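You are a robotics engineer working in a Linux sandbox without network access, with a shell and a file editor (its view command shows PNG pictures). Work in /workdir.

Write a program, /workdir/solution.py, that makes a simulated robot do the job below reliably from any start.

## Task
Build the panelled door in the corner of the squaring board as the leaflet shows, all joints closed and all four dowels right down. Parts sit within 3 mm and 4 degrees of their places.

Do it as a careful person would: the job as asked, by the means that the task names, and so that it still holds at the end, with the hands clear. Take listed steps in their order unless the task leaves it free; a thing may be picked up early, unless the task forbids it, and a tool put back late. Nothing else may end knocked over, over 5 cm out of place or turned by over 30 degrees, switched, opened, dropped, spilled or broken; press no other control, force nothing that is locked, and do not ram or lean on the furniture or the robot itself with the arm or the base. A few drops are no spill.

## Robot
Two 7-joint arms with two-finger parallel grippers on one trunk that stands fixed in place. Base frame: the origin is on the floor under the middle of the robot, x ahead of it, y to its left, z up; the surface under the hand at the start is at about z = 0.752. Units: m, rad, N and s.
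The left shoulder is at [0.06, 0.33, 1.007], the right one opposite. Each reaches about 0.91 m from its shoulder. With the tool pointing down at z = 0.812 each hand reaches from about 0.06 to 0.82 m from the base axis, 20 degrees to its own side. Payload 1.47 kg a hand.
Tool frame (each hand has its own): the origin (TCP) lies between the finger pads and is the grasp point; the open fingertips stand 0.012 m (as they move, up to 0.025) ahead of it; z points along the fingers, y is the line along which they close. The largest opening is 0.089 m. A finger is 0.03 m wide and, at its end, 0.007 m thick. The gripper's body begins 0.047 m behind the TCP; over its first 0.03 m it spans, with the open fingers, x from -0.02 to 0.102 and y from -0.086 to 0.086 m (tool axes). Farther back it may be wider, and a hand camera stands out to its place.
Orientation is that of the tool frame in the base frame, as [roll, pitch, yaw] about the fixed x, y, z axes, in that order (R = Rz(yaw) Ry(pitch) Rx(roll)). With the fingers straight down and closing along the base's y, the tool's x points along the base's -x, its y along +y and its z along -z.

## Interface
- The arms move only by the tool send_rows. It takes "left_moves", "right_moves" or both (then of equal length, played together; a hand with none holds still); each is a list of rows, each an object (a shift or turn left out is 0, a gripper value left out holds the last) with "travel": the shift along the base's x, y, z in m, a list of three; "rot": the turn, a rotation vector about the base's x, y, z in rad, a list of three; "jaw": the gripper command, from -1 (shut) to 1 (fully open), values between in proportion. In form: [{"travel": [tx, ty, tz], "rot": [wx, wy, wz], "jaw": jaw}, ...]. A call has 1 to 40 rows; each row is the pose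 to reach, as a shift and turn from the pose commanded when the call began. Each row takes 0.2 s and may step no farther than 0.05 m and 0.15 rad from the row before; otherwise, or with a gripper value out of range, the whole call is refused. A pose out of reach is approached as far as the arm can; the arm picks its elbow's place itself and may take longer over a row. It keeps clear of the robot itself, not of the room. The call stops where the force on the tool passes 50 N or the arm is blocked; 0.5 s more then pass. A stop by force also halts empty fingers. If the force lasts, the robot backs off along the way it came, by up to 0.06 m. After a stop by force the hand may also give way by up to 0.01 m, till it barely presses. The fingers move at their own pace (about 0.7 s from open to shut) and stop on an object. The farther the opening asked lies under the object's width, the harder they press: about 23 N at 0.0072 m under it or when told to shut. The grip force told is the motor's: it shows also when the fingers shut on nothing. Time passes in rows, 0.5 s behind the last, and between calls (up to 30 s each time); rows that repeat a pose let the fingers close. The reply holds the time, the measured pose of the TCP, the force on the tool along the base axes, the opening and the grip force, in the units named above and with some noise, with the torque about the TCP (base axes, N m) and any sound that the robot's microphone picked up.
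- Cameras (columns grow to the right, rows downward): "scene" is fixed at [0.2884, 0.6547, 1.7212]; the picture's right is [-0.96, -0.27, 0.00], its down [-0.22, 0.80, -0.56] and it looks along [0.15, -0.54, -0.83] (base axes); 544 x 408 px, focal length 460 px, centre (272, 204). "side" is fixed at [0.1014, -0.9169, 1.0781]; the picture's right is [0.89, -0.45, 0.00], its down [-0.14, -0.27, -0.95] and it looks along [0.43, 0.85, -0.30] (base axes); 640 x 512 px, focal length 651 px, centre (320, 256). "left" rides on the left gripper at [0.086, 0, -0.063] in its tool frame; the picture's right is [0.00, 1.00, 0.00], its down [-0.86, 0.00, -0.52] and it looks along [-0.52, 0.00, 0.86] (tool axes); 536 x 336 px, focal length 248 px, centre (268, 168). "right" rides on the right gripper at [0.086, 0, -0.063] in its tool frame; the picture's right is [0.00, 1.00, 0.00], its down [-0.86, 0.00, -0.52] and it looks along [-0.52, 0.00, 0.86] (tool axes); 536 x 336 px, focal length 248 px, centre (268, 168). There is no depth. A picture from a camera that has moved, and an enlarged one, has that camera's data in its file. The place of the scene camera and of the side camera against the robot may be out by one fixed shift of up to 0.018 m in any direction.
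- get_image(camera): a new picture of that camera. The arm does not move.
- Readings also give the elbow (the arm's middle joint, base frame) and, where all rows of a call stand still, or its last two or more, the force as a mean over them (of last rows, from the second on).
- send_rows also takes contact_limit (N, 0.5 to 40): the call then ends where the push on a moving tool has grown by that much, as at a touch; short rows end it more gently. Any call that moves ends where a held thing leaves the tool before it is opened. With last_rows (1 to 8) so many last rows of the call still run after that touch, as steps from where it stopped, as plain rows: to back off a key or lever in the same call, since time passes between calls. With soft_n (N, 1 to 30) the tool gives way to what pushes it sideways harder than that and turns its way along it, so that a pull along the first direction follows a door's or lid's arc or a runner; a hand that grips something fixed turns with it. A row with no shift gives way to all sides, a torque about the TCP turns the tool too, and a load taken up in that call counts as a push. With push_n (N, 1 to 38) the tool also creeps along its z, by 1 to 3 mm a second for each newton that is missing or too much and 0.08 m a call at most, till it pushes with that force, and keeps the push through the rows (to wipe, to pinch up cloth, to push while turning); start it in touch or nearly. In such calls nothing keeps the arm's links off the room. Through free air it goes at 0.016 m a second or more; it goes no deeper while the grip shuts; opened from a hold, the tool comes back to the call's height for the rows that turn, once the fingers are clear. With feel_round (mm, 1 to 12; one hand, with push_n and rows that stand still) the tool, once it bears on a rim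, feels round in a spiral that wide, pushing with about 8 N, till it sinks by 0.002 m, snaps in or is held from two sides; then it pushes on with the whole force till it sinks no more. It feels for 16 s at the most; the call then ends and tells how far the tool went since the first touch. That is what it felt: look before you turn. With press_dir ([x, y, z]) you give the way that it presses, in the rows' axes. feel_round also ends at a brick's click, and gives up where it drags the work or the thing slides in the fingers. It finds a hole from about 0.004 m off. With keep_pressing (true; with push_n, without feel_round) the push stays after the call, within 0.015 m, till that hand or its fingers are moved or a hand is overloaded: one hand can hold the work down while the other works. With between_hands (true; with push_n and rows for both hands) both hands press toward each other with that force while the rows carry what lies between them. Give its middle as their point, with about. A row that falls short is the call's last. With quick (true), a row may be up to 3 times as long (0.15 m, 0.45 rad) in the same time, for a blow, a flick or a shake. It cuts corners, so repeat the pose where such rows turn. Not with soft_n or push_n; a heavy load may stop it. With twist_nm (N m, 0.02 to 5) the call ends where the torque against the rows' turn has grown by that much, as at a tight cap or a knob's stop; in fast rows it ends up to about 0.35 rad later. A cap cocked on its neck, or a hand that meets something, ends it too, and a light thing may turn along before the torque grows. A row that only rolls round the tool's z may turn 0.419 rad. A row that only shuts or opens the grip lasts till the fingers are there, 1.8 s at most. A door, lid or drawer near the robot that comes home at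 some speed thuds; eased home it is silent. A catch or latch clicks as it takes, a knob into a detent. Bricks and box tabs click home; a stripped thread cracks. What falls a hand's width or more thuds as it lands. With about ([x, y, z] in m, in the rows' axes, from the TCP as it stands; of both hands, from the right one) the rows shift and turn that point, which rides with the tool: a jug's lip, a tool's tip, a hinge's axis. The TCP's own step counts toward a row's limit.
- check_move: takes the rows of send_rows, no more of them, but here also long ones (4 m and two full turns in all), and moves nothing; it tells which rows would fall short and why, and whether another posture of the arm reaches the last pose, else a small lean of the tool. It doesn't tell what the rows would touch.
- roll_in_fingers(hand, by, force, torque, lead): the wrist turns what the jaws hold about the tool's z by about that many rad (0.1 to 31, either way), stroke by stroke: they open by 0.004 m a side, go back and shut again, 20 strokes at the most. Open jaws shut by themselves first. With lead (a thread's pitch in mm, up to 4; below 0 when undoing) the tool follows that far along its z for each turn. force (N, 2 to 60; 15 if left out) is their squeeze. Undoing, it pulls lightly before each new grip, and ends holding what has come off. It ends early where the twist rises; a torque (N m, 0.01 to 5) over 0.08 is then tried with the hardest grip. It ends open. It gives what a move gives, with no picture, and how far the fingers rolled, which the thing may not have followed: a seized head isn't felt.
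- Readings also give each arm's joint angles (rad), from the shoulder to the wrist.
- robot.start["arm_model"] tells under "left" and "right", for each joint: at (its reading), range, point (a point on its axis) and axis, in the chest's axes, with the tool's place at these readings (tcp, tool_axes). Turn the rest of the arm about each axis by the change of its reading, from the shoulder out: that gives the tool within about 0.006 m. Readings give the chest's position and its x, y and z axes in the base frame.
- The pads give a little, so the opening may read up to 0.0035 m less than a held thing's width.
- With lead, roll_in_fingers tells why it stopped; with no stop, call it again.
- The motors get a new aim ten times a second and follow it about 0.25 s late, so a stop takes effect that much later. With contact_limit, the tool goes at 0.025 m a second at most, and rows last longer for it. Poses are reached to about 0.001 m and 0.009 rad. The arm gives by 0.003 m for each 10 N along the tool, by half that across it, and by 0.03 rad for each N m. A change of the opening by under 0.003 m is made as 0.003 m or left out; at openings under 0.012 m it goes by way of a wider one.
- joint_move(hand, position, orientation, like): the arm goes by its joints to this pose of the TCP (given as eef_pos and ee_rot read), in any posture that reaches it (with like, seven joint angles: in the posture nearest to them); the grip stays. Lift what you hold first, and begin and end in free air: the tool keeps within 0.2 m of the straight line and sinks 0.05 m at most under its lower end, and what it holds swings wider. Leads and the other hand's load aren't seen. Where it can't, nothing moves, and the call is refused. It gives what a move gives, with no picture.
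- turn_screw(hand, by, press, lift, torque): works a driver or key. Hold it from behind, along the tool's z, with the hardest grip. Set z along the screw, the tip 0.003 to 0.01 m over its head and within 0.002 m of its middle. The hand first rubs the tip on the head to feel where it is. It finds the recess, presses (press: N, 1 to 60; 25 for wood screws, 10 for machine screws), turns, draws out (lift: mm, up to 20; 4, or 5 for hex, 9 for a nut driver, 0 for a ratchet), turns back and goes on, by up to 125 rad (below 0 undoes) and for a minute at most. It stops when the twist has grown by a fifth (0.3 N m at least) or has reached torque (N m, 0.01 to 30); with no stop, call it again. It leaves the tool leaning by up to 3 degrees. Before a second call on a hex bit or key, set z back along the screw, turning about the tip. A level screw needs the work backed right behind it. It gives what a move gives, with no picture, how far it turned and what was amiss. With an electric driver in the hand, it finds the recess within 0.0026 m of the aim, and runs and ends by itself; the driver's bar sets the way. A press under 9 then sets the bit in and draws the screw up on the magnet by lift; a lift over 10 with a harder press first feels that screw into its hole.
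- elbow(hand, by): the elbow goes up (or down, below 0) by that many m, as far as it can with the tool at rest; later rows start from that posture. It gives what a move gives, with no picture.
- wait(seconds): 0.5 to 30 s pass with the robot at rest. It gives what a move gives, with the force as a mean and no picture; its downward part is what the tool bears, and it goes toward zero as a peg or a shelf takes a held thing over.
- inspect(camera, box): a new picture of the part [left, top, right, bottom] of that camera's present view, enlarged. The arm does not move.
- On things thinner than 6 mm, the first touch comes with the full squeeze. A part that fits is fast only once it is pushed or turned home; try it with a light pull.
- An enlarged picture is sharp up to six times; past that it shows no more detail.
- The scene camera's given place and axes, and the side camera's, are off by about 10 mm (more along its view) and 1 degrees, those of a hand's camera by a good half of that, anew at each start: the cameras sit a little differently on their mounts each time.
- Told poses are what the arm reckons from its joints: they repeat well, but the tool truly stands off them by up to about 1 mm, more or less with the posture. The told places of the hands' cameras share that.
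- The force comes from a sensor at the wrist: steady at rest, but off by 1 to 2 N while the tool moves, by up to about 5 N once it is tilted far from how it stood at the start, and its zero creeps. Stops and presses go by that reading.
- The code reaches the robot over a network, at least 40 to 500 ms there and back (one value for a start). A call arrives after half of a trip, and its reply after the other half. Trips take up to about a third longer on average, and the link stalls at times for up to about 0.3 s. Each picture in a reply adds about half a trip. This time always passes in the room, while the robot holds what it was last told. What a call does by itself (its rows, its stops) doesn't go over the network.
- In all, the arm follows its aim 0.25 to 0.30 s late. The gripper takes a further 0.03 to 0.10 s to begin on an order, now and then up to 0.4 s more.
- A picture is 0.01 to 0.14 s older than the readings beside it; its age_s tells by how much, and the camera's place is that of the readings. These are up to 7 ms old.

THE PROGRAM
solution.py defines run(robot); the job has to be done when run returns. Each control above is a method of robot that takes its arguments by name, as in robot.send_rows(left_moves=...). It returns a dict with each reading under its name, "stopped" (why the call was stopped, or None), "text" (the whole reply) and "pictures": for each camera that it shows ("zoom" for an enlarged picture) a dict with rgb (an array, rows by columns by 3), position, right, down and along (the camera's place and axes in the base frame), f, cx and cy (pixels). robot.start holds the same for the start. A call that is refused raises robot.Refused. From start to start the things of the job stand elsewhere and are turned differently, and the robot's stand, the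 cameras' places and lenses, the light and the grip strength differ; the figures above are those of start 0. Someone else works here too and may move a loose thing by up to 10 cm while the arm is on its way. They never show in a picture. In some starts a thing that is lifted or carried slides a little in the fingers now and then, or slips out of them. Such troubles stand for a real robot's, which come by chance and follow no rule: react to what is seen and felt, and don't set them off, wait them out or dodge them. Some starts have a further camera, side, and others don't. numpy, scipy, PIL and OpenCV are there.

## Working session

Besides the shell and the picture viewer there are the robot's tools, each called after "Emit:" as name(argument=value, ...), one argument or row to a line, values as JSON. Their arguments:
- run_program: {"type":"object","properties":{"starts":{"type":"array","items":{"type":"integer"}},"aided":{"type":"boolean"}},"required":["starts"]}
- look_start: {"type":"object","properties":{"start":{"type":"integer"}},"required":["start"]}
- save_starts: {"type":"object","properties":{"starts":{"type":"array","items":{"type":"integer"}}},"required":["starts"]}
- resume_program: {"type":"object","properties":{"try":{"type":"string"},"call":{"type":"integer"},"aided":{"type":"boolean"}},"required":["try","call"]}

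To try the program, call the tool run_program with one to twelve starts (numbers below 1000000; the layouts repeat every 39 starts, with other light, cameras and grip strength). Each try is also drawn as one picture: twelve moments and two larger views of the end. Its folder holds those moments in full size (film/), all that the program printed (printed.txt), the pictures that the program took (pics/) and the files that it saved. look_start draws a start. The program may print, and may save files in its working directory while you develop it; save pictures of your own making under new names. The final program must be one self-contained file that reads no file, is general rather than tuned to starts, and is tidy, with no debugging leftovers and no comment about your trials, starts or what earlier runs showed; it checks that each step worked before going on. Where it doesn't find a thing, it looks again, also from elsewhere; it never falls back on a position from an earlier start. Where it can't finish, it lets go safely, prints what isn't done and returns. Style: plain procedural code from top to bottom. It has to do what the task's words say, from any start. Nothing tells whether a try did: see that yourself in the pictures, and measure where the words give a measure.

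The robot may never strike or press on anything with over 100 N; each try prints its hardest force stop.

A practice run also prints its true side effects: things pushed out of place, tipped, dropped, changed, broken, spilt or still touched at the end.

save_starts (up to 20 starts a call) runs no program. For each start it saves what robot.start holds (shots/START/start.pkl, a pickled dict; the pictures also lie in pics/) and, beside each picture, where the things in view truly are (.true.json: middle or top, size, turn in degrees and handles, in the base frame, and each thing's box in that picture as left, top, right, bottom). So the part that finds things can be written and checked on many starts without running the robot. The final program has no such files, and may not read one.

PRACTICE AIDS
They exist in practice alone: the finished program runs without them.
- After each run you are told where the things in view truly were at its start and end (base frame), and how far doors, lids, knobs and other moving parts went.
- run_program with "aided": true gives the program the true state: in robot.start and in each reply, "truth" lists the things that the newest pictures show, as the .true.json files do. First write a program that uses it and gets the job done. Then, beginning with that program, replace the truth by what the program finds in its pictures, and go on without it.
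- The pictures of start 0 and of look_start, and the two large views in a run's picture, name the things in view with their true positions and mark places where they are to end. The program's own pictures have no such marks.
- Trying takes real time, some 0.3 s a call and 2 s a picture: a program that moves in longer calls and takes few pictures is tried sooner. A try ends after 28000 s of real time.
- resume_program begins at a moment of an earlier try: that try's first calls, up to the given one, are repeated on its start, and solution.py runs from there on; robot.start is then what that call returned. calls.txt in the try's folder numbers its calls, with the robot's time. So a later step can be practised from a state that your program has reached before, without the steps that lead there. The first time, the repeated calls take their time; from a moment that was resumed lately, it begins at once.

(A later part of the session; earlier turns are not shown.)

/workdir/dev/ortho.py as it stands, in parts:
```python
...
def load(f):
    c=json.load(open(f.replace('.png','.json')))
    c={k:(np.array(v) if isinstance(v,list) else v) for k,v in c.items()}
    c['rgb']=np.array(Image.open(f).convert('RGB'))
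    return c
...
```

```bash
cd /workdir && ls . src dev runs && cat src/p1_geometry.py
```

```text
.:
dev
pics
runs
shots
solution.py
src
start0

dev:
ba0.pkl
ba0.py
base0.py
base1.py
cal.pkl
fit0.py
layouts.pkl
m0.py
mont.py
objs.pkl
ortho.py
t1.py
vt.py
vt1.py

runs:
002_start0
003_start0
004_start0
005_start0
006_start0
007_start0
008_start0
009_start0
010_start0
011_start0
012_start1
012_start10
012_start11
012_start13
012_start2
012_start3
012_start4
012_start5
012_start6
012_start7
012_start8
012_start9

src:
p1_geometry.py
p2_vision.py
"""Build the panelled door in the corner of the squaring board.

Poses are 4 x 4 matrices in the base frame (m, rad). A hand's frame lies at its TCP, with z up along the
hand and x toward its camera. A part's frame lies in the middle of its underside, with x along it and the
groove of a stile or end rail toward -y. The board's frame lies in the corner between its fences, with
x ("u") toward the robot and y ("v") to the right.
"""
import itertools

import cv2
import numpy as np
from scipy.ndimage import gaussian_filter1d
from scipy.spatial.transform import Rotation

PI = np.pi
SIDES = {"left": 1, "right": -1}
BOARD_TOP = 0.752
TABLE_TOP = BOARD_TOP - 0.012
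FULL_OPENING = 0.0887
COUNTS = {"stile": 2, "end rail": 2, "lock rail": 1, "holder": 1, "muntin": 2, "panel": 4}

state = {}


# ---------------------------------------------------------------- geometry

def turn(vector):
    return cv2.Rodrigues(np.asarray(vector, float))[0]


def turn_vector(matrix):
    return Rotation.from_matrix(matrix[:3, :3]).as_rotvec()


def frame(x=0.0, y=0.0, z=0.0, yaw=0.0, pitch=0.0, roll=0.0):
    """A pose; a positive pitch raises its x axis."""
    pose = np.eye(4)
    pose[:3, :3] = turn((0, 0, yaw)) @ turn((0, -pitch, 0)) @ turn((roll, 0, 0))
    pose[:3, 3] = x, y, z
    return pose


def raised(pose, height):
    return frame(z=height) @ pose


def nudged(pose, change):
    """The pose after a shift and a turn (six numbers) in its own axes."""
    step = frame(*change[:3])
    step[:3, :3] = turn(change[3:])
    return pose @ step


def carried(pose, points):
    return np.asarray(points) @ pose[:3, :3].T + pose[:3, 3]


def relative(base, pose):
    return np.linalg.inv(base) @ pose


def heading(pose):
    return np.arctan2(pose[1, 0], pose[0, 0])


def wrapped(angle, period=2 * PI):
    return (angle + period / 2) % period - period / 2


def distance(one, other):
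    return np.linalg.norm(one[:3, 3] - other[:3, 3])


def box(x0, x1, y0, y1, z0, z1, within=np.eye(4)):
    """A box as the pose of its middle and its half sizes."""
    return within @ frame((x0 + x1) / 2, (y0 + y1) / 2, (z0 + z1) / 2), np.abs([x1 - x0, y1 - y0, z1 - z0]) / 2


def slab(length, width, z0, z1):
    return box(-length / 2, length / 2, -width / 2, width / 2, z0, z1)


def placed(pose, boxes):
    return [(pose @ middle, half) for middle, half in boxes]


def corners(middle, half):
    return carried(middle, np.array(list(itertools.product((-1, 1), repeat=3))) * half)


def clearance(these, those):
    """The smallest gap between two sets of boxes, negative where they overlap."""
    if not these or not those:
        return 1.0
    (one, half_one), (other, half_other) = (map(np.array, zip(*boxes)) for boxes in (these, those))
    apart = np.linalg.norm(one[:, None, :3, 3] - other[:, :3, 3], axis=2)
    apart -= np.linalg.norm(half_one, axis=1)[:, None] + np.linalg.norm(half_other, axis=1)
    i, j = np.nonzero(apart <= max(apart.min(), 0.03))
    a, b = one[i, :3, :3].transpose(0, 2, 1), other[j, :3, :3].transpose(0, 2, 1)
    axes = np.concatenate([a, b, np.cross(a[:, :, None], b[:, None]).reshape(-1, 9, 3)], axis=1)
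    gaps = np.abs(np.einsum("nak,nk->na", axes, one[i, :3, 3] - other[j, :3, 3]))
    for own, half in ((a, half_one[i]), (b, half_other[j])):
        gaps -= np.einsum("nab,nb->na", np.abs(axes @ own.transpose(0, 2, 1)), half)
    length = np.linalg.norm(axes, axis=2)
    return np.where(length > 0.05, gaps / np.maximum(length, 0.05), -1).max(axis=1).min()


def fingertip(opening):
    """How far the fingertips stand out beyond the TCP."""
    return np.sqrt(0.055 ** 2 - (opening / 2 - 0.009) ** 2) - 0.0298


def finger_boxes(opening):
    end, inner = -fingertip(opening), opening / 2
    return [part for s in (1, -1) for part in (
        box(-0.015, 0.015, s * inner, s * (inner + 0.0065), end, end + 0.04),
        box(-0.009, 0.009, s * inner, s * (inner + 0.0125), end + 0.008, end + 0.04),
        box(-0.02, 0.02, s * inner, s * (inner + 0.025), end + 0.04, end + 0.055))]


def palm_boxes(opening):
    return [box(-0.02, 0.02, -opening / 2 - 0.042, opening / 2 + 0.042, 0.055 - fingertip(opening), 0.08),
            box(-0.06, 0.05, -0.055, 0.055, 0.047, 0.3), box(0.05, 0.115, -0.025, 0.025, 0.047, 0.11)]


# ---------------------------------------------------------------- shapes of the things

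BRIGHT, RED, ANY = range(3)
SIDE, END, HOLE = range(3)


def line(start, end, contrast=BRIGHT, outward=None, group=None):
    """Short pieces of an edge: middle, half run, outward normal, contrast and group. Outside is to the right."""
    start, end = np.array(start), np.array(end)
    run, length = end - start, np.linalg.norm(end - start)
    count = int(np.clip(length / 0.005, 1, 24))
    outward = np.cross(run / length, (0, 0, 1)) if outward is None else outward
    group = (END if abs(outward[0]) > 0.7 else SIDE) if group is None else group
    return [[*(start + run * (i + 0.5) / count), *(run / length * min(length / 2, 0.002)), *outward, contrast, group]
            for i in range(count)]


def rectangle(length, width, z, contrast=BRIGHT, inset=0.002):
    x, y = length / 2, width / 2
    return [piece for s in (1, -1) for piece in
            line((s * (x - inset), s * y, z), (s * (inset - x), s * y, z), contrast)
            + line((s * x, s * (inset - y), z), (s * x, s * (y - inset), z), contrast)]


def hole(x, y, z, radius):
    pieces = []
    for angle in np.arange(8) * PI / 4:
        ray, along = np.array([np.cos(angle), np.sin(angle), 0]), np.array([np.sin(angle), -np.cos(angle), 0])
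        rim = np.array([x, y, z]) + radius * ray
        pieces += line(rim - 0.001 * along, rim + 0.001 * along, group=HOLE)
    return pieces


def tenoned(body, width, length, tongue):
    """The edges of a rail or muntin."""
    pieces = []
    for s in (1, -1):
        x, y, tip, side = s * body / 2, s * width / 2, s * length / 2, s * tongue / 2
        pieces += line((x - s * 0.002, y, 0.02), (s * 0.002 - x, y, 0.02))
        pieces += line((x, s * 0.002 - y, 0.02), (x, -side - s * 0.001, 0.02))
        pieces += line((x, side + s * 0.001, 0.02), (x, y - s * 0.002, 0.02))
        pieces += line((tip, s * 0.003 - side, 0.013), (tip, side - s * 0.003, 0.013))
        if length - body > 0.03:
            pieces += line((x + s * 0.004, -side, 0.013), (tip - s * 0.004, -side, 0.013))
            pieces += line((tip - s * 0.004, side, 0.013), (x + s * 0.004, side, 0.013))
    return pieces


def board_edges():
    fence = [(-0.02, -0.02), (0.161, -0.02), (0.161, 0), (0, 0), (0, 0.3), (-0.02, 0.3), (-0.02, -0.02)]
    plate = [(0.175, -0.02), (0.301, -0.02), (0.301, 0.3), (0.015, 0.3)]
    pieces = []
    for points, z, contrast in ((fence, 0.012, BRIGHT), (plate, 0.0, RED)):
        for start, end in zip(points, points[1:]):
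            start, end = np.array([*start, z]), np.array([*end, z])
            inset = 0.003 * (end - start) / np.linalg.norm(end - start)
            pieces += line(start + inset, end - inset, contrast)
    return pieces


LEAN = 0.47
RAIL_EDGES = tenoned(0.1218, 0.04, 0.1778, 0.026)
RAIL_BOXES = [slab(0.122, 0.04, 0, 0.02), slab(0.178, 0.026, 0.007, 0.013)]
EDGES = {kind: np.array(pieces) for kind, pieces in {
    "stile": rectangle(0.29, 0.04, 0.02) + hole(0.125, -0.005, 0.02, 0.0052) + hole(-0.125, -0.005, 0.02, 0.0052),
    "end rail": RAIL_EDGES + hole(0.076, 0, 0.013, 0.0055) + hole(-0.076, 0, 0.013, 0.0055),
    "lock rail": RAIL_EDGES,
    "muntin": tenoned(0.0844, 0.03, 0.0968, 0.016),
    "panel": rectangle(0.0968, 0.058, 0.0125, RED, 0.004) + rectangle(0.0826, 0.0434, 0.0125, ANY)
    + rectangle(0.0702, 0.0312, 0.02, ANY),
    "holder": rectangle(0.084, 0.084, 0.024),
    "board": board_edges(),
    "leaflet": line((0, 0.208, 0.002), (0, -0.208, 0.002)) + [
        piece for s in (1, -1) for piece in
        line((0.005, s * 0.21, 0.01), (0.08 * np.sin(LEAN), s * 0.21, 0.08 * np.cos(LEAN)), outward=(0, s, 0))],
}.items()}
BOXES = {
    "stile": [slab(0.29, 0.04, 0, 0.02)],
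    "end rail": RAIL_BOXES,
    "lock rail": RAIL_BOXES,
    "muntin": [slab(0.0844, 0.03, 0, 0.02), slab(0.0968, 0.016, 0.007, 0.013)],
    "panel": [slab(0.0968, 0.058, 0.0075, 0.0125), slab(0.0702, 0.0312, 0, 0.02)],
    "holder": [slab(0.084, 0.084, 0, 0.024)],
    "dowel": [slab(0.01, 0.01, 0, 0.05)],
    "board": [box(-0.02, 0.301, -0.02, 0.3, -0.012, 0), box(-0.02, 0, -0.02, 0.3, 0, 0.012),
              box(0, 0.161, -0.02, 0, 0, 0.012)],
    "leaflet": [box(0, 0.08, -0.21, 0.21, 0, 0.3, frame(pitch=-LEAN)), box(0.1, 0.193, -0.21, 0.21, 0, 0.15)],
}


def boxes_of(things):
    return [item for thing in things for item in placed(thing["pose"], BOXES[thing["kind"]])]


def others(*left_out):
    return [thing for thing in state["things"] if all(thing is not one for one in left_out)]


def all_of(*kinds):
    return [thing for thing in state["things"] if thing["kind"] in kinds]
```

```bash
cd /workdir && cat src/p2_vision.py && cat dev/vt.py dev/vt1.py
```

```text
# ---------------------------------------------------------------- seeing

FLAT, FREE = [0, 1, 5], [0, 1, 2, 3, 4, 5]


def eye_of(picture):
    return picture["told"] @ state["mount"][picture["hand"]]


def project(picture, points):
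    seen = carried(np.linalg.inv(eye_of(picture)), points)
    return picture["f"] * seen[..., :2] / np.maximum(seen[..., 2:], 0.005) + picture["centre"]


def sample(image, pixels):
    flat = pixels.reshape(-1, pixels.shape[-2], 2).astype(np.float32)
    return cv2.remap(image, flat, None, cv2.INTER_LINEAR).reshape(pixels.shape[:-1] + image.shape[2:])


def mask_fingers(picture, margin):
    """Note which pixels are clear of the fingers and of the picture's border."""
    clear = np.zeros(picture["rgb"].shape[:2], np.uint8)
    clear[3:-3, 3:-3] = 1
    for middle, half in placed(picture["hand pose"], finger_boxes(picture["opening"])):
        hull = cv2.convexHull(project(picture, corners(middle, half + margin)).astype(np.int32))
        cv2.fillConvexPoly(clear, hull, 0)
    picture["clear"] = clear


def in_view(picture, points, boxes):
    """Which points the picture shows, with these boxes in the way."""
    visible = sample(picture["clear"], project(picture, points)[None])[0] > 0
    for middle, half in boxes:
        inverse = np.linalg.inv(middle)
        start = carried(inverse, points)
        run = carried(inverse, eye_of(picture)[:3, 3]) - start + 1e-9
        near, far = (-half - start) / run, (half - start) / run
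        visible &= np.minimum(near, far).max(axis=1).clip(0) > np.maximum(near, far).min(axis=1).clip(None, 1)
    return visible


def find_edges(picture, thing, reach, blockers):
    """Look across each visible piece of the thing's edges for a step in the picture. Gives the pieces' points,
    the pixels that they move per metre, the step's offset in pixels (nan for none) and their groups."""
    pose, pieces, eye = thing["pose"], EDGES[thing["kind"]], eye_of(picture)[:3, 3]
    points, run, outward = carried(pose, pieces[:, :3]), pieces[:, 3:6] @ pose[:3, :3].T, pieces[:, 6:9] @ pose[:3, :3].T
    keep = in_view(picture, points + 0.0025 * outward - 0.0003 * pose[:3, 2], blockers)
    keep &= in_view(picture, points - 0.001 * outward + 0.001 * pose[:3, 2], blockers + boxes_of([thing]))
    if not keep.any():
        return points[keep], points[keep], np.zeros(0), np.zeros(0)
    points, run, outward, pieces = points[keep], run[keep], outward[keep], pieces[keep]
    middle = project(picture, points)
    along = project(picture, points + run) - middle
    across = along[:, ::-1] * (1, -1) / np.linalg.norm(along, axis=1, keepdims=True)
    slope = np.stack([((project(picture, points + 1e-5 * axis) - middle) * across).sum(1) / 1e-5 for axis in np.eye(3)], 1)
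    sign = np.sign((slope * outward).sum(1, keepdims=True))
    across, slope = across * sign, slope * sign
    span = np.clip(reach * (slope * outward).sum(1), 1.5, 20)[:, None]
    steps = np.arange(-np.ceil(span.max()) - 3, np.ceil(span.max()) + 3.1, 0.5)
    pixels = (middle[:, None, None] + np.linspace(-1, 1, 5)[:, None, None] * along[:, None, None]
              + steps[:, None] * across[:, None, None])
    colours = sample(picture["rgb"], pixels).mean(axis=1)
    change = -2 * gaussian_filter1d(colours, 1.6, axis=1, order=1)
    change /= gaussian_filter1d(colours, 6, axis=1) + 10
    flank_shows = ((eye - points) * outward).sum(1) > 0.15 * (eye - points) @ pose[:3, 2]
    contrast = np.where((pieces[:, 9] == RED) & flank_shows, BRIGHT, pieces[:, 9])[:, None]
    strength = np.select([contrast == BRIGHT, contrast == RED], [change[..., 0], 3 * (change[..., 0] - change[..., 1])],
                         np.abs(change[..., 0]))
    before, at, after, steps = strength[:, :-2], strength[:, 1:-1], strength[:, 2:], steps[1:-1]
    merit = np.where((at >= before) & (at > after) & (at > 0.015) & (np.abs(steps) <= span + 0.5),
                     at * np.exp(-(steps / span) ** 2), 0)
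    best = np.arange(len(points)), merit.argmax(axis=1)
    offset = steps[best[1]] + 0.25 * (before - after)[best] / np.minimum((before - 2 * at + after)[best], -1e-9)
    return points, slope, np.where(merit[best] > 0, offset, np.nan), pieces[:, 10]


def levers(pose, points, slope):
    """How the edges move in the picture with a small shift and turn of the pose."""
    local = slope @ pose[:3, :3]
    return np.hstack([local, np.cross(carried(np.linalg.inv(pose), points), local)])


def robust_solution(rows, offsets, slack, scale):
    """Least squares that discounts offsets beyond the scale and holds each unknown within about its slack."""
    found = np.isfinite(offsets)
    rows, offsets, solution = rows[found], offsets[found], np.zeros(rows.shape[1])
    for widening in (3, 2, 1, 1):
        weighted = rows.T / (1 + ((offsets - rows @ solution) / (widening * scale[found])) ** 2)
        solution = np.linalg.solve(weighted @ rows + np.diag(1 / np.square(slack)), weighted @ offsets)
    return solution


def edge_evidence(pictures, thing, reach, blockers):
    return [np.concatenate(part) for part in zip(*(find_edges(p, thing, reach, blockers) for p in pictures))]


def near_boxes(thing, things):
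    return boxes_of([other for other in things if other["kind"] == "leaflet"
                     or distance(other["pose"], thing["pose"]) < 0.4])


def fit(pictures, kind, pose, around, reach=0.004, freedom=FLAT):
    """Lay a thing's edges on the pictures. Gives the thing with its support: the share of its side edges, end
    edges and holes that were found where they belong (nan where hardly any are in view)."""
    thing = {"kind": kind, "pose": pose}
    blockers = near_boxes(thing, around)
    for span in (reach, reach, (reach + 0.0015) / 2, 0.0015, 0.0015):
        points, slope, offsets, groups = edge_evidence(pictures, thing, span, blockers)
        scale = np.maximum(0.5, 0.2 * span * np.linalg.norm(slope, axis=1))
        change = np.zeros(6)
        change[freedom] = robust_solution(levers(thing["pose"], points, slope)[:, freedom], offsets,
                                          np.array([0.002, 0.002, 0.002, 0.05, 0.05, 0.03])[freedom], scale)
        thing["pose"] = nudged(thing["pose"], change)
    close = np.abs(offsets) < np.maximum(1.0, 0.0008 * np.linalg.norm(slope, axis=1))
    thing["support"] = np.array([close[groups == g].mean() if (groups == g).sum() > 3 else np.nan for g in range(3)])
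    thing["seen"] = close.sum() / len(EDGES[kind])
    return thing


def calibrate(hand, pictures, things, reaches):
    """Fit the camera's place on its mount together with the poses of things that the pictures show."""
    for reach in reaches:
        rows, offsets, scales = [], [], []
        for (i, thing), picture in itertools.product(enumerate(things), pictures):
            points, slope, offset, _ = find_edges(picture, thing, reach, near_boxes(thing, others(thing)))
            row = np.zeros((len(points), 6 + 3 * len(things)))
            row[:, :6] = -levers(eye_of(picture), points, slope)
            row[:, 6 + 3 * i:9 + 3 * i] = levers(thing["pose"], points, slope)[:, FLAT]
            rows.append(row)
            offsets.append(offset)
            scales.append(np.maximum(0.5, 0.25 * reach * np.linalg.norm(slope, axis=1)))
        slack = [0.003] * 3 + [0.005] * 3 + [0.003, 0.003, 0.03] * len(things)
        solution = robust_solution(np.vstack(rows), np.concatenate(offsets), slack, np.concatenate(scales))
        state["mount"][hand] = nudged(state["mount"][hand], solution[:6])
        for thing, (x, y, yaw) in zip(things, solution[6:].reshape(-1, 3)):
            thing["pose"] = thing["pose"] @ frame(x, y, yaw=yaw)


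CELL = 0.002


def plan_view(pictures, grid, z, contrast, known):
    """The direction of the pictures' edges on a level plane, merged, each edge counting one at most."""
    total, weight = np.zeros((2,) + grid.shape[:2], np.float32), np.zeros(grid.shape[:2], np.float32)
    for picture in pictures:
        pixels = project(picture, np.dstack([grid, np.full(grid.shape[:2], z)]))
        clear = picture["clear"].copy()
        for middle, half in known:
            cv2.fillConvexPoly(clear, cv2.convexHull(project(picture, corners(middle, half)).astype(np.int32)), 0)
        valid = cv2.erode(sample(clear, pixels), np.ones((3, 3)))
        light = np.log(sample(cv2.GaussianBlur(picture["rgb"], (0, 0), 0.8), pixels) + 10)
        plane = 3 * (light[..., 0] - light[..., 1]) if contrast == RED else light[..., 0]
        slope = np.array(np.gradient(cv2.GaussianBlur(plane, (0, 0), 1.0)))
        total -= valid * slope / (np.hypot(*slope) + 0.03)
        weight += valid
    return total / np.maximum(weight, 1)


def search(pictures, kind, z, region, known, yaws=None, count=8):
    """The poses in a region (x0, x1, y0, y1) where a kind of thing, lying at height z, best matches the pictures."""
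    pieces = EDGES[kind][EDGES[kind][:, 10] != HOLE]
    radius = np.linalg.norm(pieces[:, :2], axis=1).max()
    pad = int(radius / CELL) + 2
    xs, ys = (np.arange(-pad, int((high - low) / CELL) + pad + 1) * CELL + low for low, high in (region[:2], region[2:]))
    grid = np.stack(np.meshgrid(xs, ys, indexing="ij"), axis=2)
    levels = [(0.0 if kind == "leaflet" else piece[2], piece[9] == RED) for piece in pieces]
    views = {level: plan_view(pictures, grid, z + level[0], level[1], known) for level in set(levels)}
    groups = [END] if kind == "leaflet" else [SIDE, END]
    chosen = [np.nonzero(pieces[:, 10] == g)[0] for g in groups]
    chosen = [group[::1 + len(group) // 30] for group in chosen]
    height, width = len(xs) - 2 * pad, len(ys) - 2 * pad
    best, best_yaw = np.zeros((height, width), np.float32), np.zeros((height, width))
    for yaw in np.arange(*(yaws or (0, PI)), 0.0045 / radius):
        rotation, shares, facing = turn((0, 0, yaw))[:2, :2], [], {}
        for group in chosen:
            shares.append(np.zeros_like(best))
            for k in group:
                key = (levels[k], pieces[k, 9], *np.round(pieces[k, 6:8]))
                if key not in facing:
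                    normal = rotation @ pieces[k, 6:8]
                    response = cv2.addWeighted(views[levels[k]][0], normal[0], views[levels[k]][1], normal[1], 0)
                    facing[key] = np.abs(response) if pieces[k, 9] == ANY else response
                i, j = pad + np.round(rotation @ pieces[k, :2] / CELL).astype(int)
                shares[-1] += facing[key][i:i + height, j:j + width]
            shares[-1] /= len(group)
        score = (sum(shares) + np.minimum(shares[0], shares[-1])) / (len(shares) + 1)
        best_yaw[score > best] = yaw
        best = np.maximum(best, score)
    peaks = np.argwhere((best == cv2.dilate(best, np.ones((9, 9)))) & (best > 0.12))
    peaks = sorted(peaks, key=lambda peak: -best[tuple(peak)])[:count]
    state["scores"] = [best[i, j] for i, j in peaks]
    return [frame(xs[i + pad], ys[j + pad], z, best_yaw[i, j]) for i, j in peaks]

import sys,pickle,time,glob
exec(open('src/p1_geometry.py').read());exec(open('src/p2_vision.py').read())
from PIL import Image
np.set_printoptions(suppress=True,linewidth=200)
KN={'door stile':'stile','end rail':'end rail','lock rail':'lock rail','short muntin':'muntin','raised panel':'panel','peg holder':'holder','leaflet':'leaflet','walnut dowel':'dowel'}
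def mk(s,opening=.0887):
    h,H,c,_=s;T=np.eye(4);T[:3,:3]=Rotation.from_matrix(np.array([c['right'],c['down'],c['along']]).T).as_matrix();T[:3,3]=c['position']
    return {'hand':h,'hand pose':H,'opening':opening,'told':T,'f':c['f'],'centre':np.array([c['cx'],c['cy']])-.5,'rgb':c['rgb'].astype('f4')}
def truth(sh):
    T={}
    for s in sh:
        for t in s[3]: T[(t['name'],tuple(t['centre']))]={'kind':KN[t['name']],'pose':frame(*t['centre'][:2],t['foot_top_z'][0],np.radians(t['yaw']+(90 if 'rail' in t['name'] else 0)))}
    return list(T.values())
def draw(p,things,sc=2):
    im=cv2.resize((p['rgb']*(0.6+.4*p['clear'][...,None])).astype('u1'),None,fx=sc,fy=sc,interpolation=cv2.INTER_CUBIC)
    for t in things:
        if t['kind'] not in EDGES: continue
        P,sl,off,g=find_edges(p,t,.0015,near_boxes(t,[o for o in things if o is not t]))
        for u,o in zip(project(p,P),off):
            cv2.circle(im,tuple(((u+.5)*sc*16-8).astype(int)),18,(0,255,0) if abs(o)<1 else (255,0,255),-1,cv2.LINE_AA,4)
    return im
exec(open('dev/vt.py').read())
out={}
for n in (1,2,3,4,5,6,7,8,9,10,11,13):
    sh=pickle.load(open(f'runs/012_start{n}/shots.pkl','rb'));TT=truth(sh)
    state.update(mount={'left':np.eye(4),'right':np.eye(4)},things=[])
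    B={}
    for h in SIDES:
        ps=[mk(s) for s in sh if s[0]==h]
        for p in ps: mask_fingers(p,.008)
        t0=time.time()
        c=search([ps[2]],'board',BOARD_TOP,(.5,.9,-.15,.3),[],(PI-.2,PI+.2),3);sc=state['scores']
        b=fit([ps[2]],'board',c[0],[],.008);t1=time.time()
        state['things']=[b]
        calibrate(h,ps,[b],(.014,.014,.01,.007,.005,.003,.002,.002))
        for p in ps: mask_fingers(p,.002)
        f=fit(ps,'board',b['pose'],[]);B[h]=b['pose']
        m=state['mount'][h]
        print(n,h,np.round(sc,2),np.round(b['pose'][:2,3],4),round(np.degrees(wrapped(heading(b['pose'])-PI)),2),np.round(f['support'],2),np.round(m[:3,3]*1e3,1),np.round(turn_vector(m)*1e3,1),round(t1-t0,1),round(time.time()-t1,1))
        E=[]
        for t in TT:
            if t['kind'] in COUNTS:
                f=fit(ps,t['kind'],t['pose'],[o for o in TT if o is not t and o['kind']!='leaflet']+[b])
                if f['seen']>.8 and np.nanmin(f['support'])>.5: E.append((f['pose']-t['pose'])[:2,3]*1e3)
        print('     parts',len(E),'mean',np.round(np.mean(E,0),1),'sd',np.round(np.std(E,0),1))
    out[n]=(dict(state['mount']),B)
pickle.dump(out,open('dev/cal.pkl','wb'))
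```

```bash
cd /workdir && cat dev/m0.py dev/t1.py
```

```text
import numpy as np, time, pickle, os
from scipy.spatial.transform import Rotation
W={'aim':{},'jaw':{'left':.0887,'right':.0887}}
SIDE={'left':1,'right':-1}
DOWN=np.diag([1.,-1,-1,1])
def frame(x=0,y=0,z=0,yaw=0,pitch=0,roll=0):
    T=np.eye(4);T[:3,:3]=Rotation.from_euler('ZYX',[yaw,-pitch,roll]).as_matrix();T[:3,3]=x,y,z
    return T
def turn(w): return Rotation.from_rotvec(w).as_matrix()
def rotvec(R): return Rotation.from_matrix(R).as_rotvec()
def tip(w): return 0.055*np.sqrt(1-((w/2-0.009)/0.055)**2)-0.0298
def fk(h,q):
    m=W['model'][h]
    R=np.eye(3);t=np.array([0,0,1.007]);ax=[];pt=[]
    for i in range(7):
        a=np.array(m['axis'][i]);a/=np.linalg.norm(a);p=np.array(m['point'][i])
        ax.append(R@a);pt.append(R@p+t)
        Q=turn(a*(q[i]-m['at'][i]))
        t=t+R@(p-Q@p);R=R@Q
    p=R@m['tcp']+t
    ax=np.array(ax)
    return p,R@np.array(m['tool_axes']).T,np.vstack([np.cross(ax,p-np.array(pt)).T,ax.T])
def ik(h,H):
    s=SIDE[h];p=H[:3,3];R=(H@DOWN)[:3,:3]
    az=np.arctan2(p[1]-s*0.33,p[0]-0.06)
    yaw=(np.arctan2(R[1,0],R[0,0])-az+np.pi)%(2*np.pi)-np.pi
    q=np.array([-s*az,0.4,0,1.8,0,0.94,s*yaw])
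    for _ in range(40):
        p1,R1,J=fk(h,q)
        e=np.r_[p-p1,rotvec(R@R1.T)]
        if np.abs(e).max()<1e-5: break
        J[:,2]=0
        d=J.T@np.linalg.solve(J@J.T+1e-4*np.eye(6),e)
        q+=d*min(1,0.5/np.abs(d).max())
    return q
def here(h):
    r=W['r'];T=np.eye(4);T[:3,:3]=Rotation.from_euler('xyz',r[h+'_ee_rot']).as_matrix();T[:3,3]=r[h+'_eef_pos']
    return T@DOWN
def call(name,h,**kw):
    t=time.time();r=W['r']=getattr(W['robot'],name)(**kw);W['n']=W.get('n',0)+1
    W['last']=(name,time.time()-t)
def report(h,H):
    r=W['r'];T=here(h);b=np.linalg.inv(W['B'])@T
    print(W['n'],W['last'][0][:5],h[0],'uvz',np.round(b[:3,3]*1000,1),'err',np.round((T-H)[:3,3]*1000,1),np.round(rotvec(T[:3,:3]@H[:3,:3].T),3),(r['stopped'] or '')[:16],'F',r[h+'_force'],'w',r[h+'_grip_width'],r[h+'_finger_force'],'t',r['time_s'],'real',round(W['last'][1],1),*[l for l in r['text'].split('\n') if 'sound' in l.lower() or 'click' in l.lower()])
def jm(h,H):
    call('joint_move',h,hand=h,position=H[:3,3].tolist(),orientation=Rotation.from_matrix((H@DOWN)[:3,:3]).as_euler('xyz').tolist(),like=ik(h,H).tolist())
    W['aim'][h]=H;report(h,H)
def move(h,*path,width=None,step=0.03,hold=0,**kw):
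    A=W['aim'][h];rows=[];P=A
    if width is not None: W['jaw'][h]=width
    for Q in path or [A]:
        d=(Q-P)[:3,3];w=rotvec(Q[:3,:3]@P[:3,:3].T)
        n=int(max(1,np.ceil(np.linalg.norm(d)/step),np.ceil(np.linalg.norm(w)/0.14)))
        for i in range(1,n+1):
            rows.append({'travel':((P-A)[:3,3]+d*i/n).tolist(),'rot':rotvec(turn(w*i/n)@P[:3,:3]@A[:3,:3].T).tolist(),'jaw':float(np.clip(W['jaw'][h]/.04435-1,-1,1))})
        P=Q
    call('send_rows',h,**{h+'_moves':rows+rows[-1:]*hold},**kw)
    report(h,P)
    if W['r']['stopped'] or 'push_n' in kw:
        d=(P-A)[:3,3];T=here(h);P=P.copy()
        if len(path)==1 and 'soft_n' not in kw and 'feel_round' not in kw:
            d/=np.linalg.norm(d)+1e-9;P[:3,3]=A[:3,3]+d*(d@(T-A)[:3,3])
        else: P=T
    W['aim'][h]=P
    return W['r']['stopped']
def up(H,dz): return frame(z=dz)@H
def snap(h,box=None):
    r=W['robot'].get_image(camera=h) if box is None else W['robot'].inspect(camera=h,box=box)
    W['n']+=1
    c=list(r['pictures'].values())[0]
    W.setdefault('shots',[]).append((h,here(h),c,r.get('truth')));pickle.dump(W['shots'],open('shots.pkl','wb'))
    print(W['n'],'snap',h,'cam in hand',np.round((np.linalg.inv(here(h))@[*c['position'],1])[:3]*1000,2))
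    return c
def begin(robot):
    W['robot']=robot;W['r']=robot.start;W['n']=0
    W['model']=robot.start.get('arm_model') or MODEL
    if 'left_eef_pos' not in robot.start: call('wait','left',seconds=.5)
    for h in SIDE: W['aim'][h]=here(h)
MODEL={'left': {'at': [-0.74508, -0.25342, -0.05463, 2.20034, -0.01449, 1.1952, 2.34991], 'range': [[-3.05433, 3.05433], [-2.02458, 2.05949], [-3.05433, 3.05433], [-0.05236, 3.15905], [-3.05433, 3.05433], [-1.65806, 3.10669], [-3.05433, 3.05433]], 'point': [[0.06, 0.33, 0.0], [0.06, 0.33, 0.0], [0.006, 0.2802, 0.2836], [0.0414, 0.3167, 0.2968], [0.2842, 0.5646, 0.243], [0.2842, 0.5646, 0.243], [0.3375, 0.6187, 0.1459]], 'axis': [[0.0, 0.0, -1.0], [-0.678, 0.735, 0.0], [0.1843, 0.17, -0.9681], [-0.7159, 0.6981, -0.0137], [-0.6529, -0.6623, 0.3676], [-0.7122, 0.702, -0.0002], [0.0004, 0.0007, 1.0]], 'slides': [False, False, False, False, False, False, False], 'tcp': [0.3374, 0.6186, -0.0039], 'tool_axes': [[-1.0, -0.0009, 0.0004], [-0.0009, 1.0, -0.0007], [-0.0004, -0.0007, -1.0]]}, 'right': {'at': [0.74176, -0.1405, -0.2344, 2.01847, -0.03438, 1.25978, -2.62148], 'range': [[-3.05433, 3.05433], [-2.02458, 2.05949], [-3.05433, 3.05433], [-0.05236, 3.15905], [-3.05433, 3.05433], [-1.65806, 3.10669], [-3.05433, 3.05433]], 'point': [[0.06, -0.33, 0.0], [0.06, -0.33, 0.0], [0.0298, -0.3577, 0.2901], [0.0753, -0.3325, 0.2973], [0.3801, -0.161, 0.2663], [0.3801, -0.161, 0.2663], [0.4461, -0.1233, 0.1693]], 'axis': [[0.0, 0.0, 1.0], [-0.6756, 0.7373, 0.0], [-0.1032, -0.0946, 0.9902], [-0.4876, 0.8725, 0.0325], [0.8262, 0.4731, -0.3058], [-0.497, 0.8678, -0.0002], [0.0003, -0.0001, -1.0]], 'slides': [False, False, False, False, False, False, False], 'tcp': [0.4462, -0.1233, 0.0195], 'tool_axes': [[-1.0, 0.0, -0.0003], [0.0, 1.0, -0.0001], [0.0003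, -0.0001, -1.0]]}}
rad=np.radians
def grip(P,w,dx=0,flip=0,pitch=0,clear=.003):
    return P@frame(dx,0,clear+.015*abs(np.sin(pitch)),flip*np.pi,pitch)@frame(z=tip(w))
def fetch(h,P,Q,w,**k):
    G=grip(P,w,**k);H=grip(Q,w,**k)
    jm(h,up(G,.07));move(h,up(G,.025),width=w+.014);move(h,G,contact_limit=5)
    move(h,width=w-.009);move(h,up(G,.07));jm(h,up(H,.06));move(h,up(H,.008));move(h,up(H,-.002),contact_limit=3)
    return H
def leave(h,w):
    move(h,width=w+.010);move(h,up(W['aim'][h],.06))
def on(u,v,yaw=0): return W['B']@frame(u,v,0,yaw)
def pusher(u,v,w,clear=.003): return on(u+.0147,v,np.pi)@frame(z=clear+tip(w))
def push(h,u0,u1,v,w,limit=8,clear=.003):
    jm(h,up(pusher(u0,v,w,clear),.05));snap(h);move(h,pusher(u0,v,w,clear),width=w)
    move(h,pusher(u1,v,w,clear),contact_limit=limit);A=W['aim'][h]
    move(h,A@frame(-.006),A@frame(-.006,0,.07));snap(h)
W['B']=frame(.6461,.0957,.752,np.pi)
```

View /workdir/start0/pics/000_scene.png

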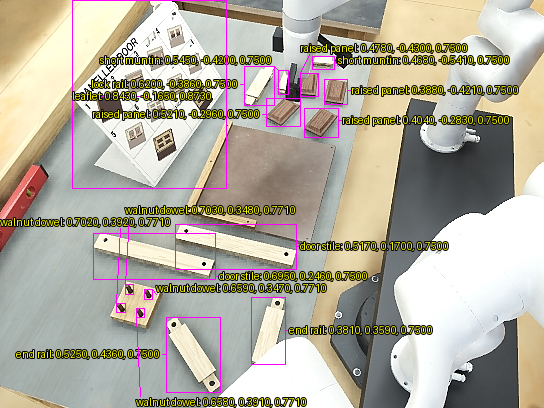

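```bash
cd /workdir && cat dev/mont.py; ls runs/012_start9 runs/012_start9/pics; python - <<'E'
exec(open('dev/vt.py').read())
sh=pickle.load(open('runs/012_start9/shots.pkl','rb'))
ims=[s[2]['rgb'] for s in sh]
print([s[0] for s in sh])
Image.fromarray(np.vstack([np.hstack(ims[i*3:i*3+3]) for i in range(4)])).save('/tmp/a.png')
E
```

```text
import sys
from PIL import Image, ImageDraw
def mont(files,out,cols=3,scale=1.0):
    ims=[Image.open(f).convert('RGB') for f in files]
    w=max(i.size[0] for i in ims);h=max(i.size[1] for i in ims)
    W=Image.new('RGB',(w*min(cols,len(ims)),h*((len(ims)+cols-1)//cols)))
    for j,im in enumerate(ims):
        ImageDraw.Draw(im).text((3,3),files[j].split('/')[-1],fill=(255,0,255))
        W.paste(im,((j%cols)*w,(j//cols)*h))
    if scale!=1: W=W.resize((int(W.size[0]*scale),int(W.size[1]*scale)),Image.LANCZOS)
    W.save(out)
if __name__=='__main__':
    mont(sys.argv[4:],sys.argv[1],int(sys.argv[2]),float(sys.argv[3]))
runs/012_start9:
calls.txt
film
film.png
pics
printed.txt
shots.pkl
solution.py

runs/012_start9/pics:
000_left.json
000_left.png
000_right.json
000_right.png
000_scene.json
000_scene.png
000_side.json
000_side.png
004_left.json
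004_left.png
006_left.json
006_left.png
008_left.json
008_left.png
011_left.json
011_left.png
014_left.json
014_left.png
016_left.json
016_left.png
020_right.json
020_right.png
022_right.json
022_right.png
025_right.json
025_right.png
027_right.json
027_right.png
030_right.json
030_right.png
032_right.json
032_right.png
['left', 'left', 'left', 'left', 'left', 'left', 'right', 'right', 'right', 'right', 'right', 'right']
```

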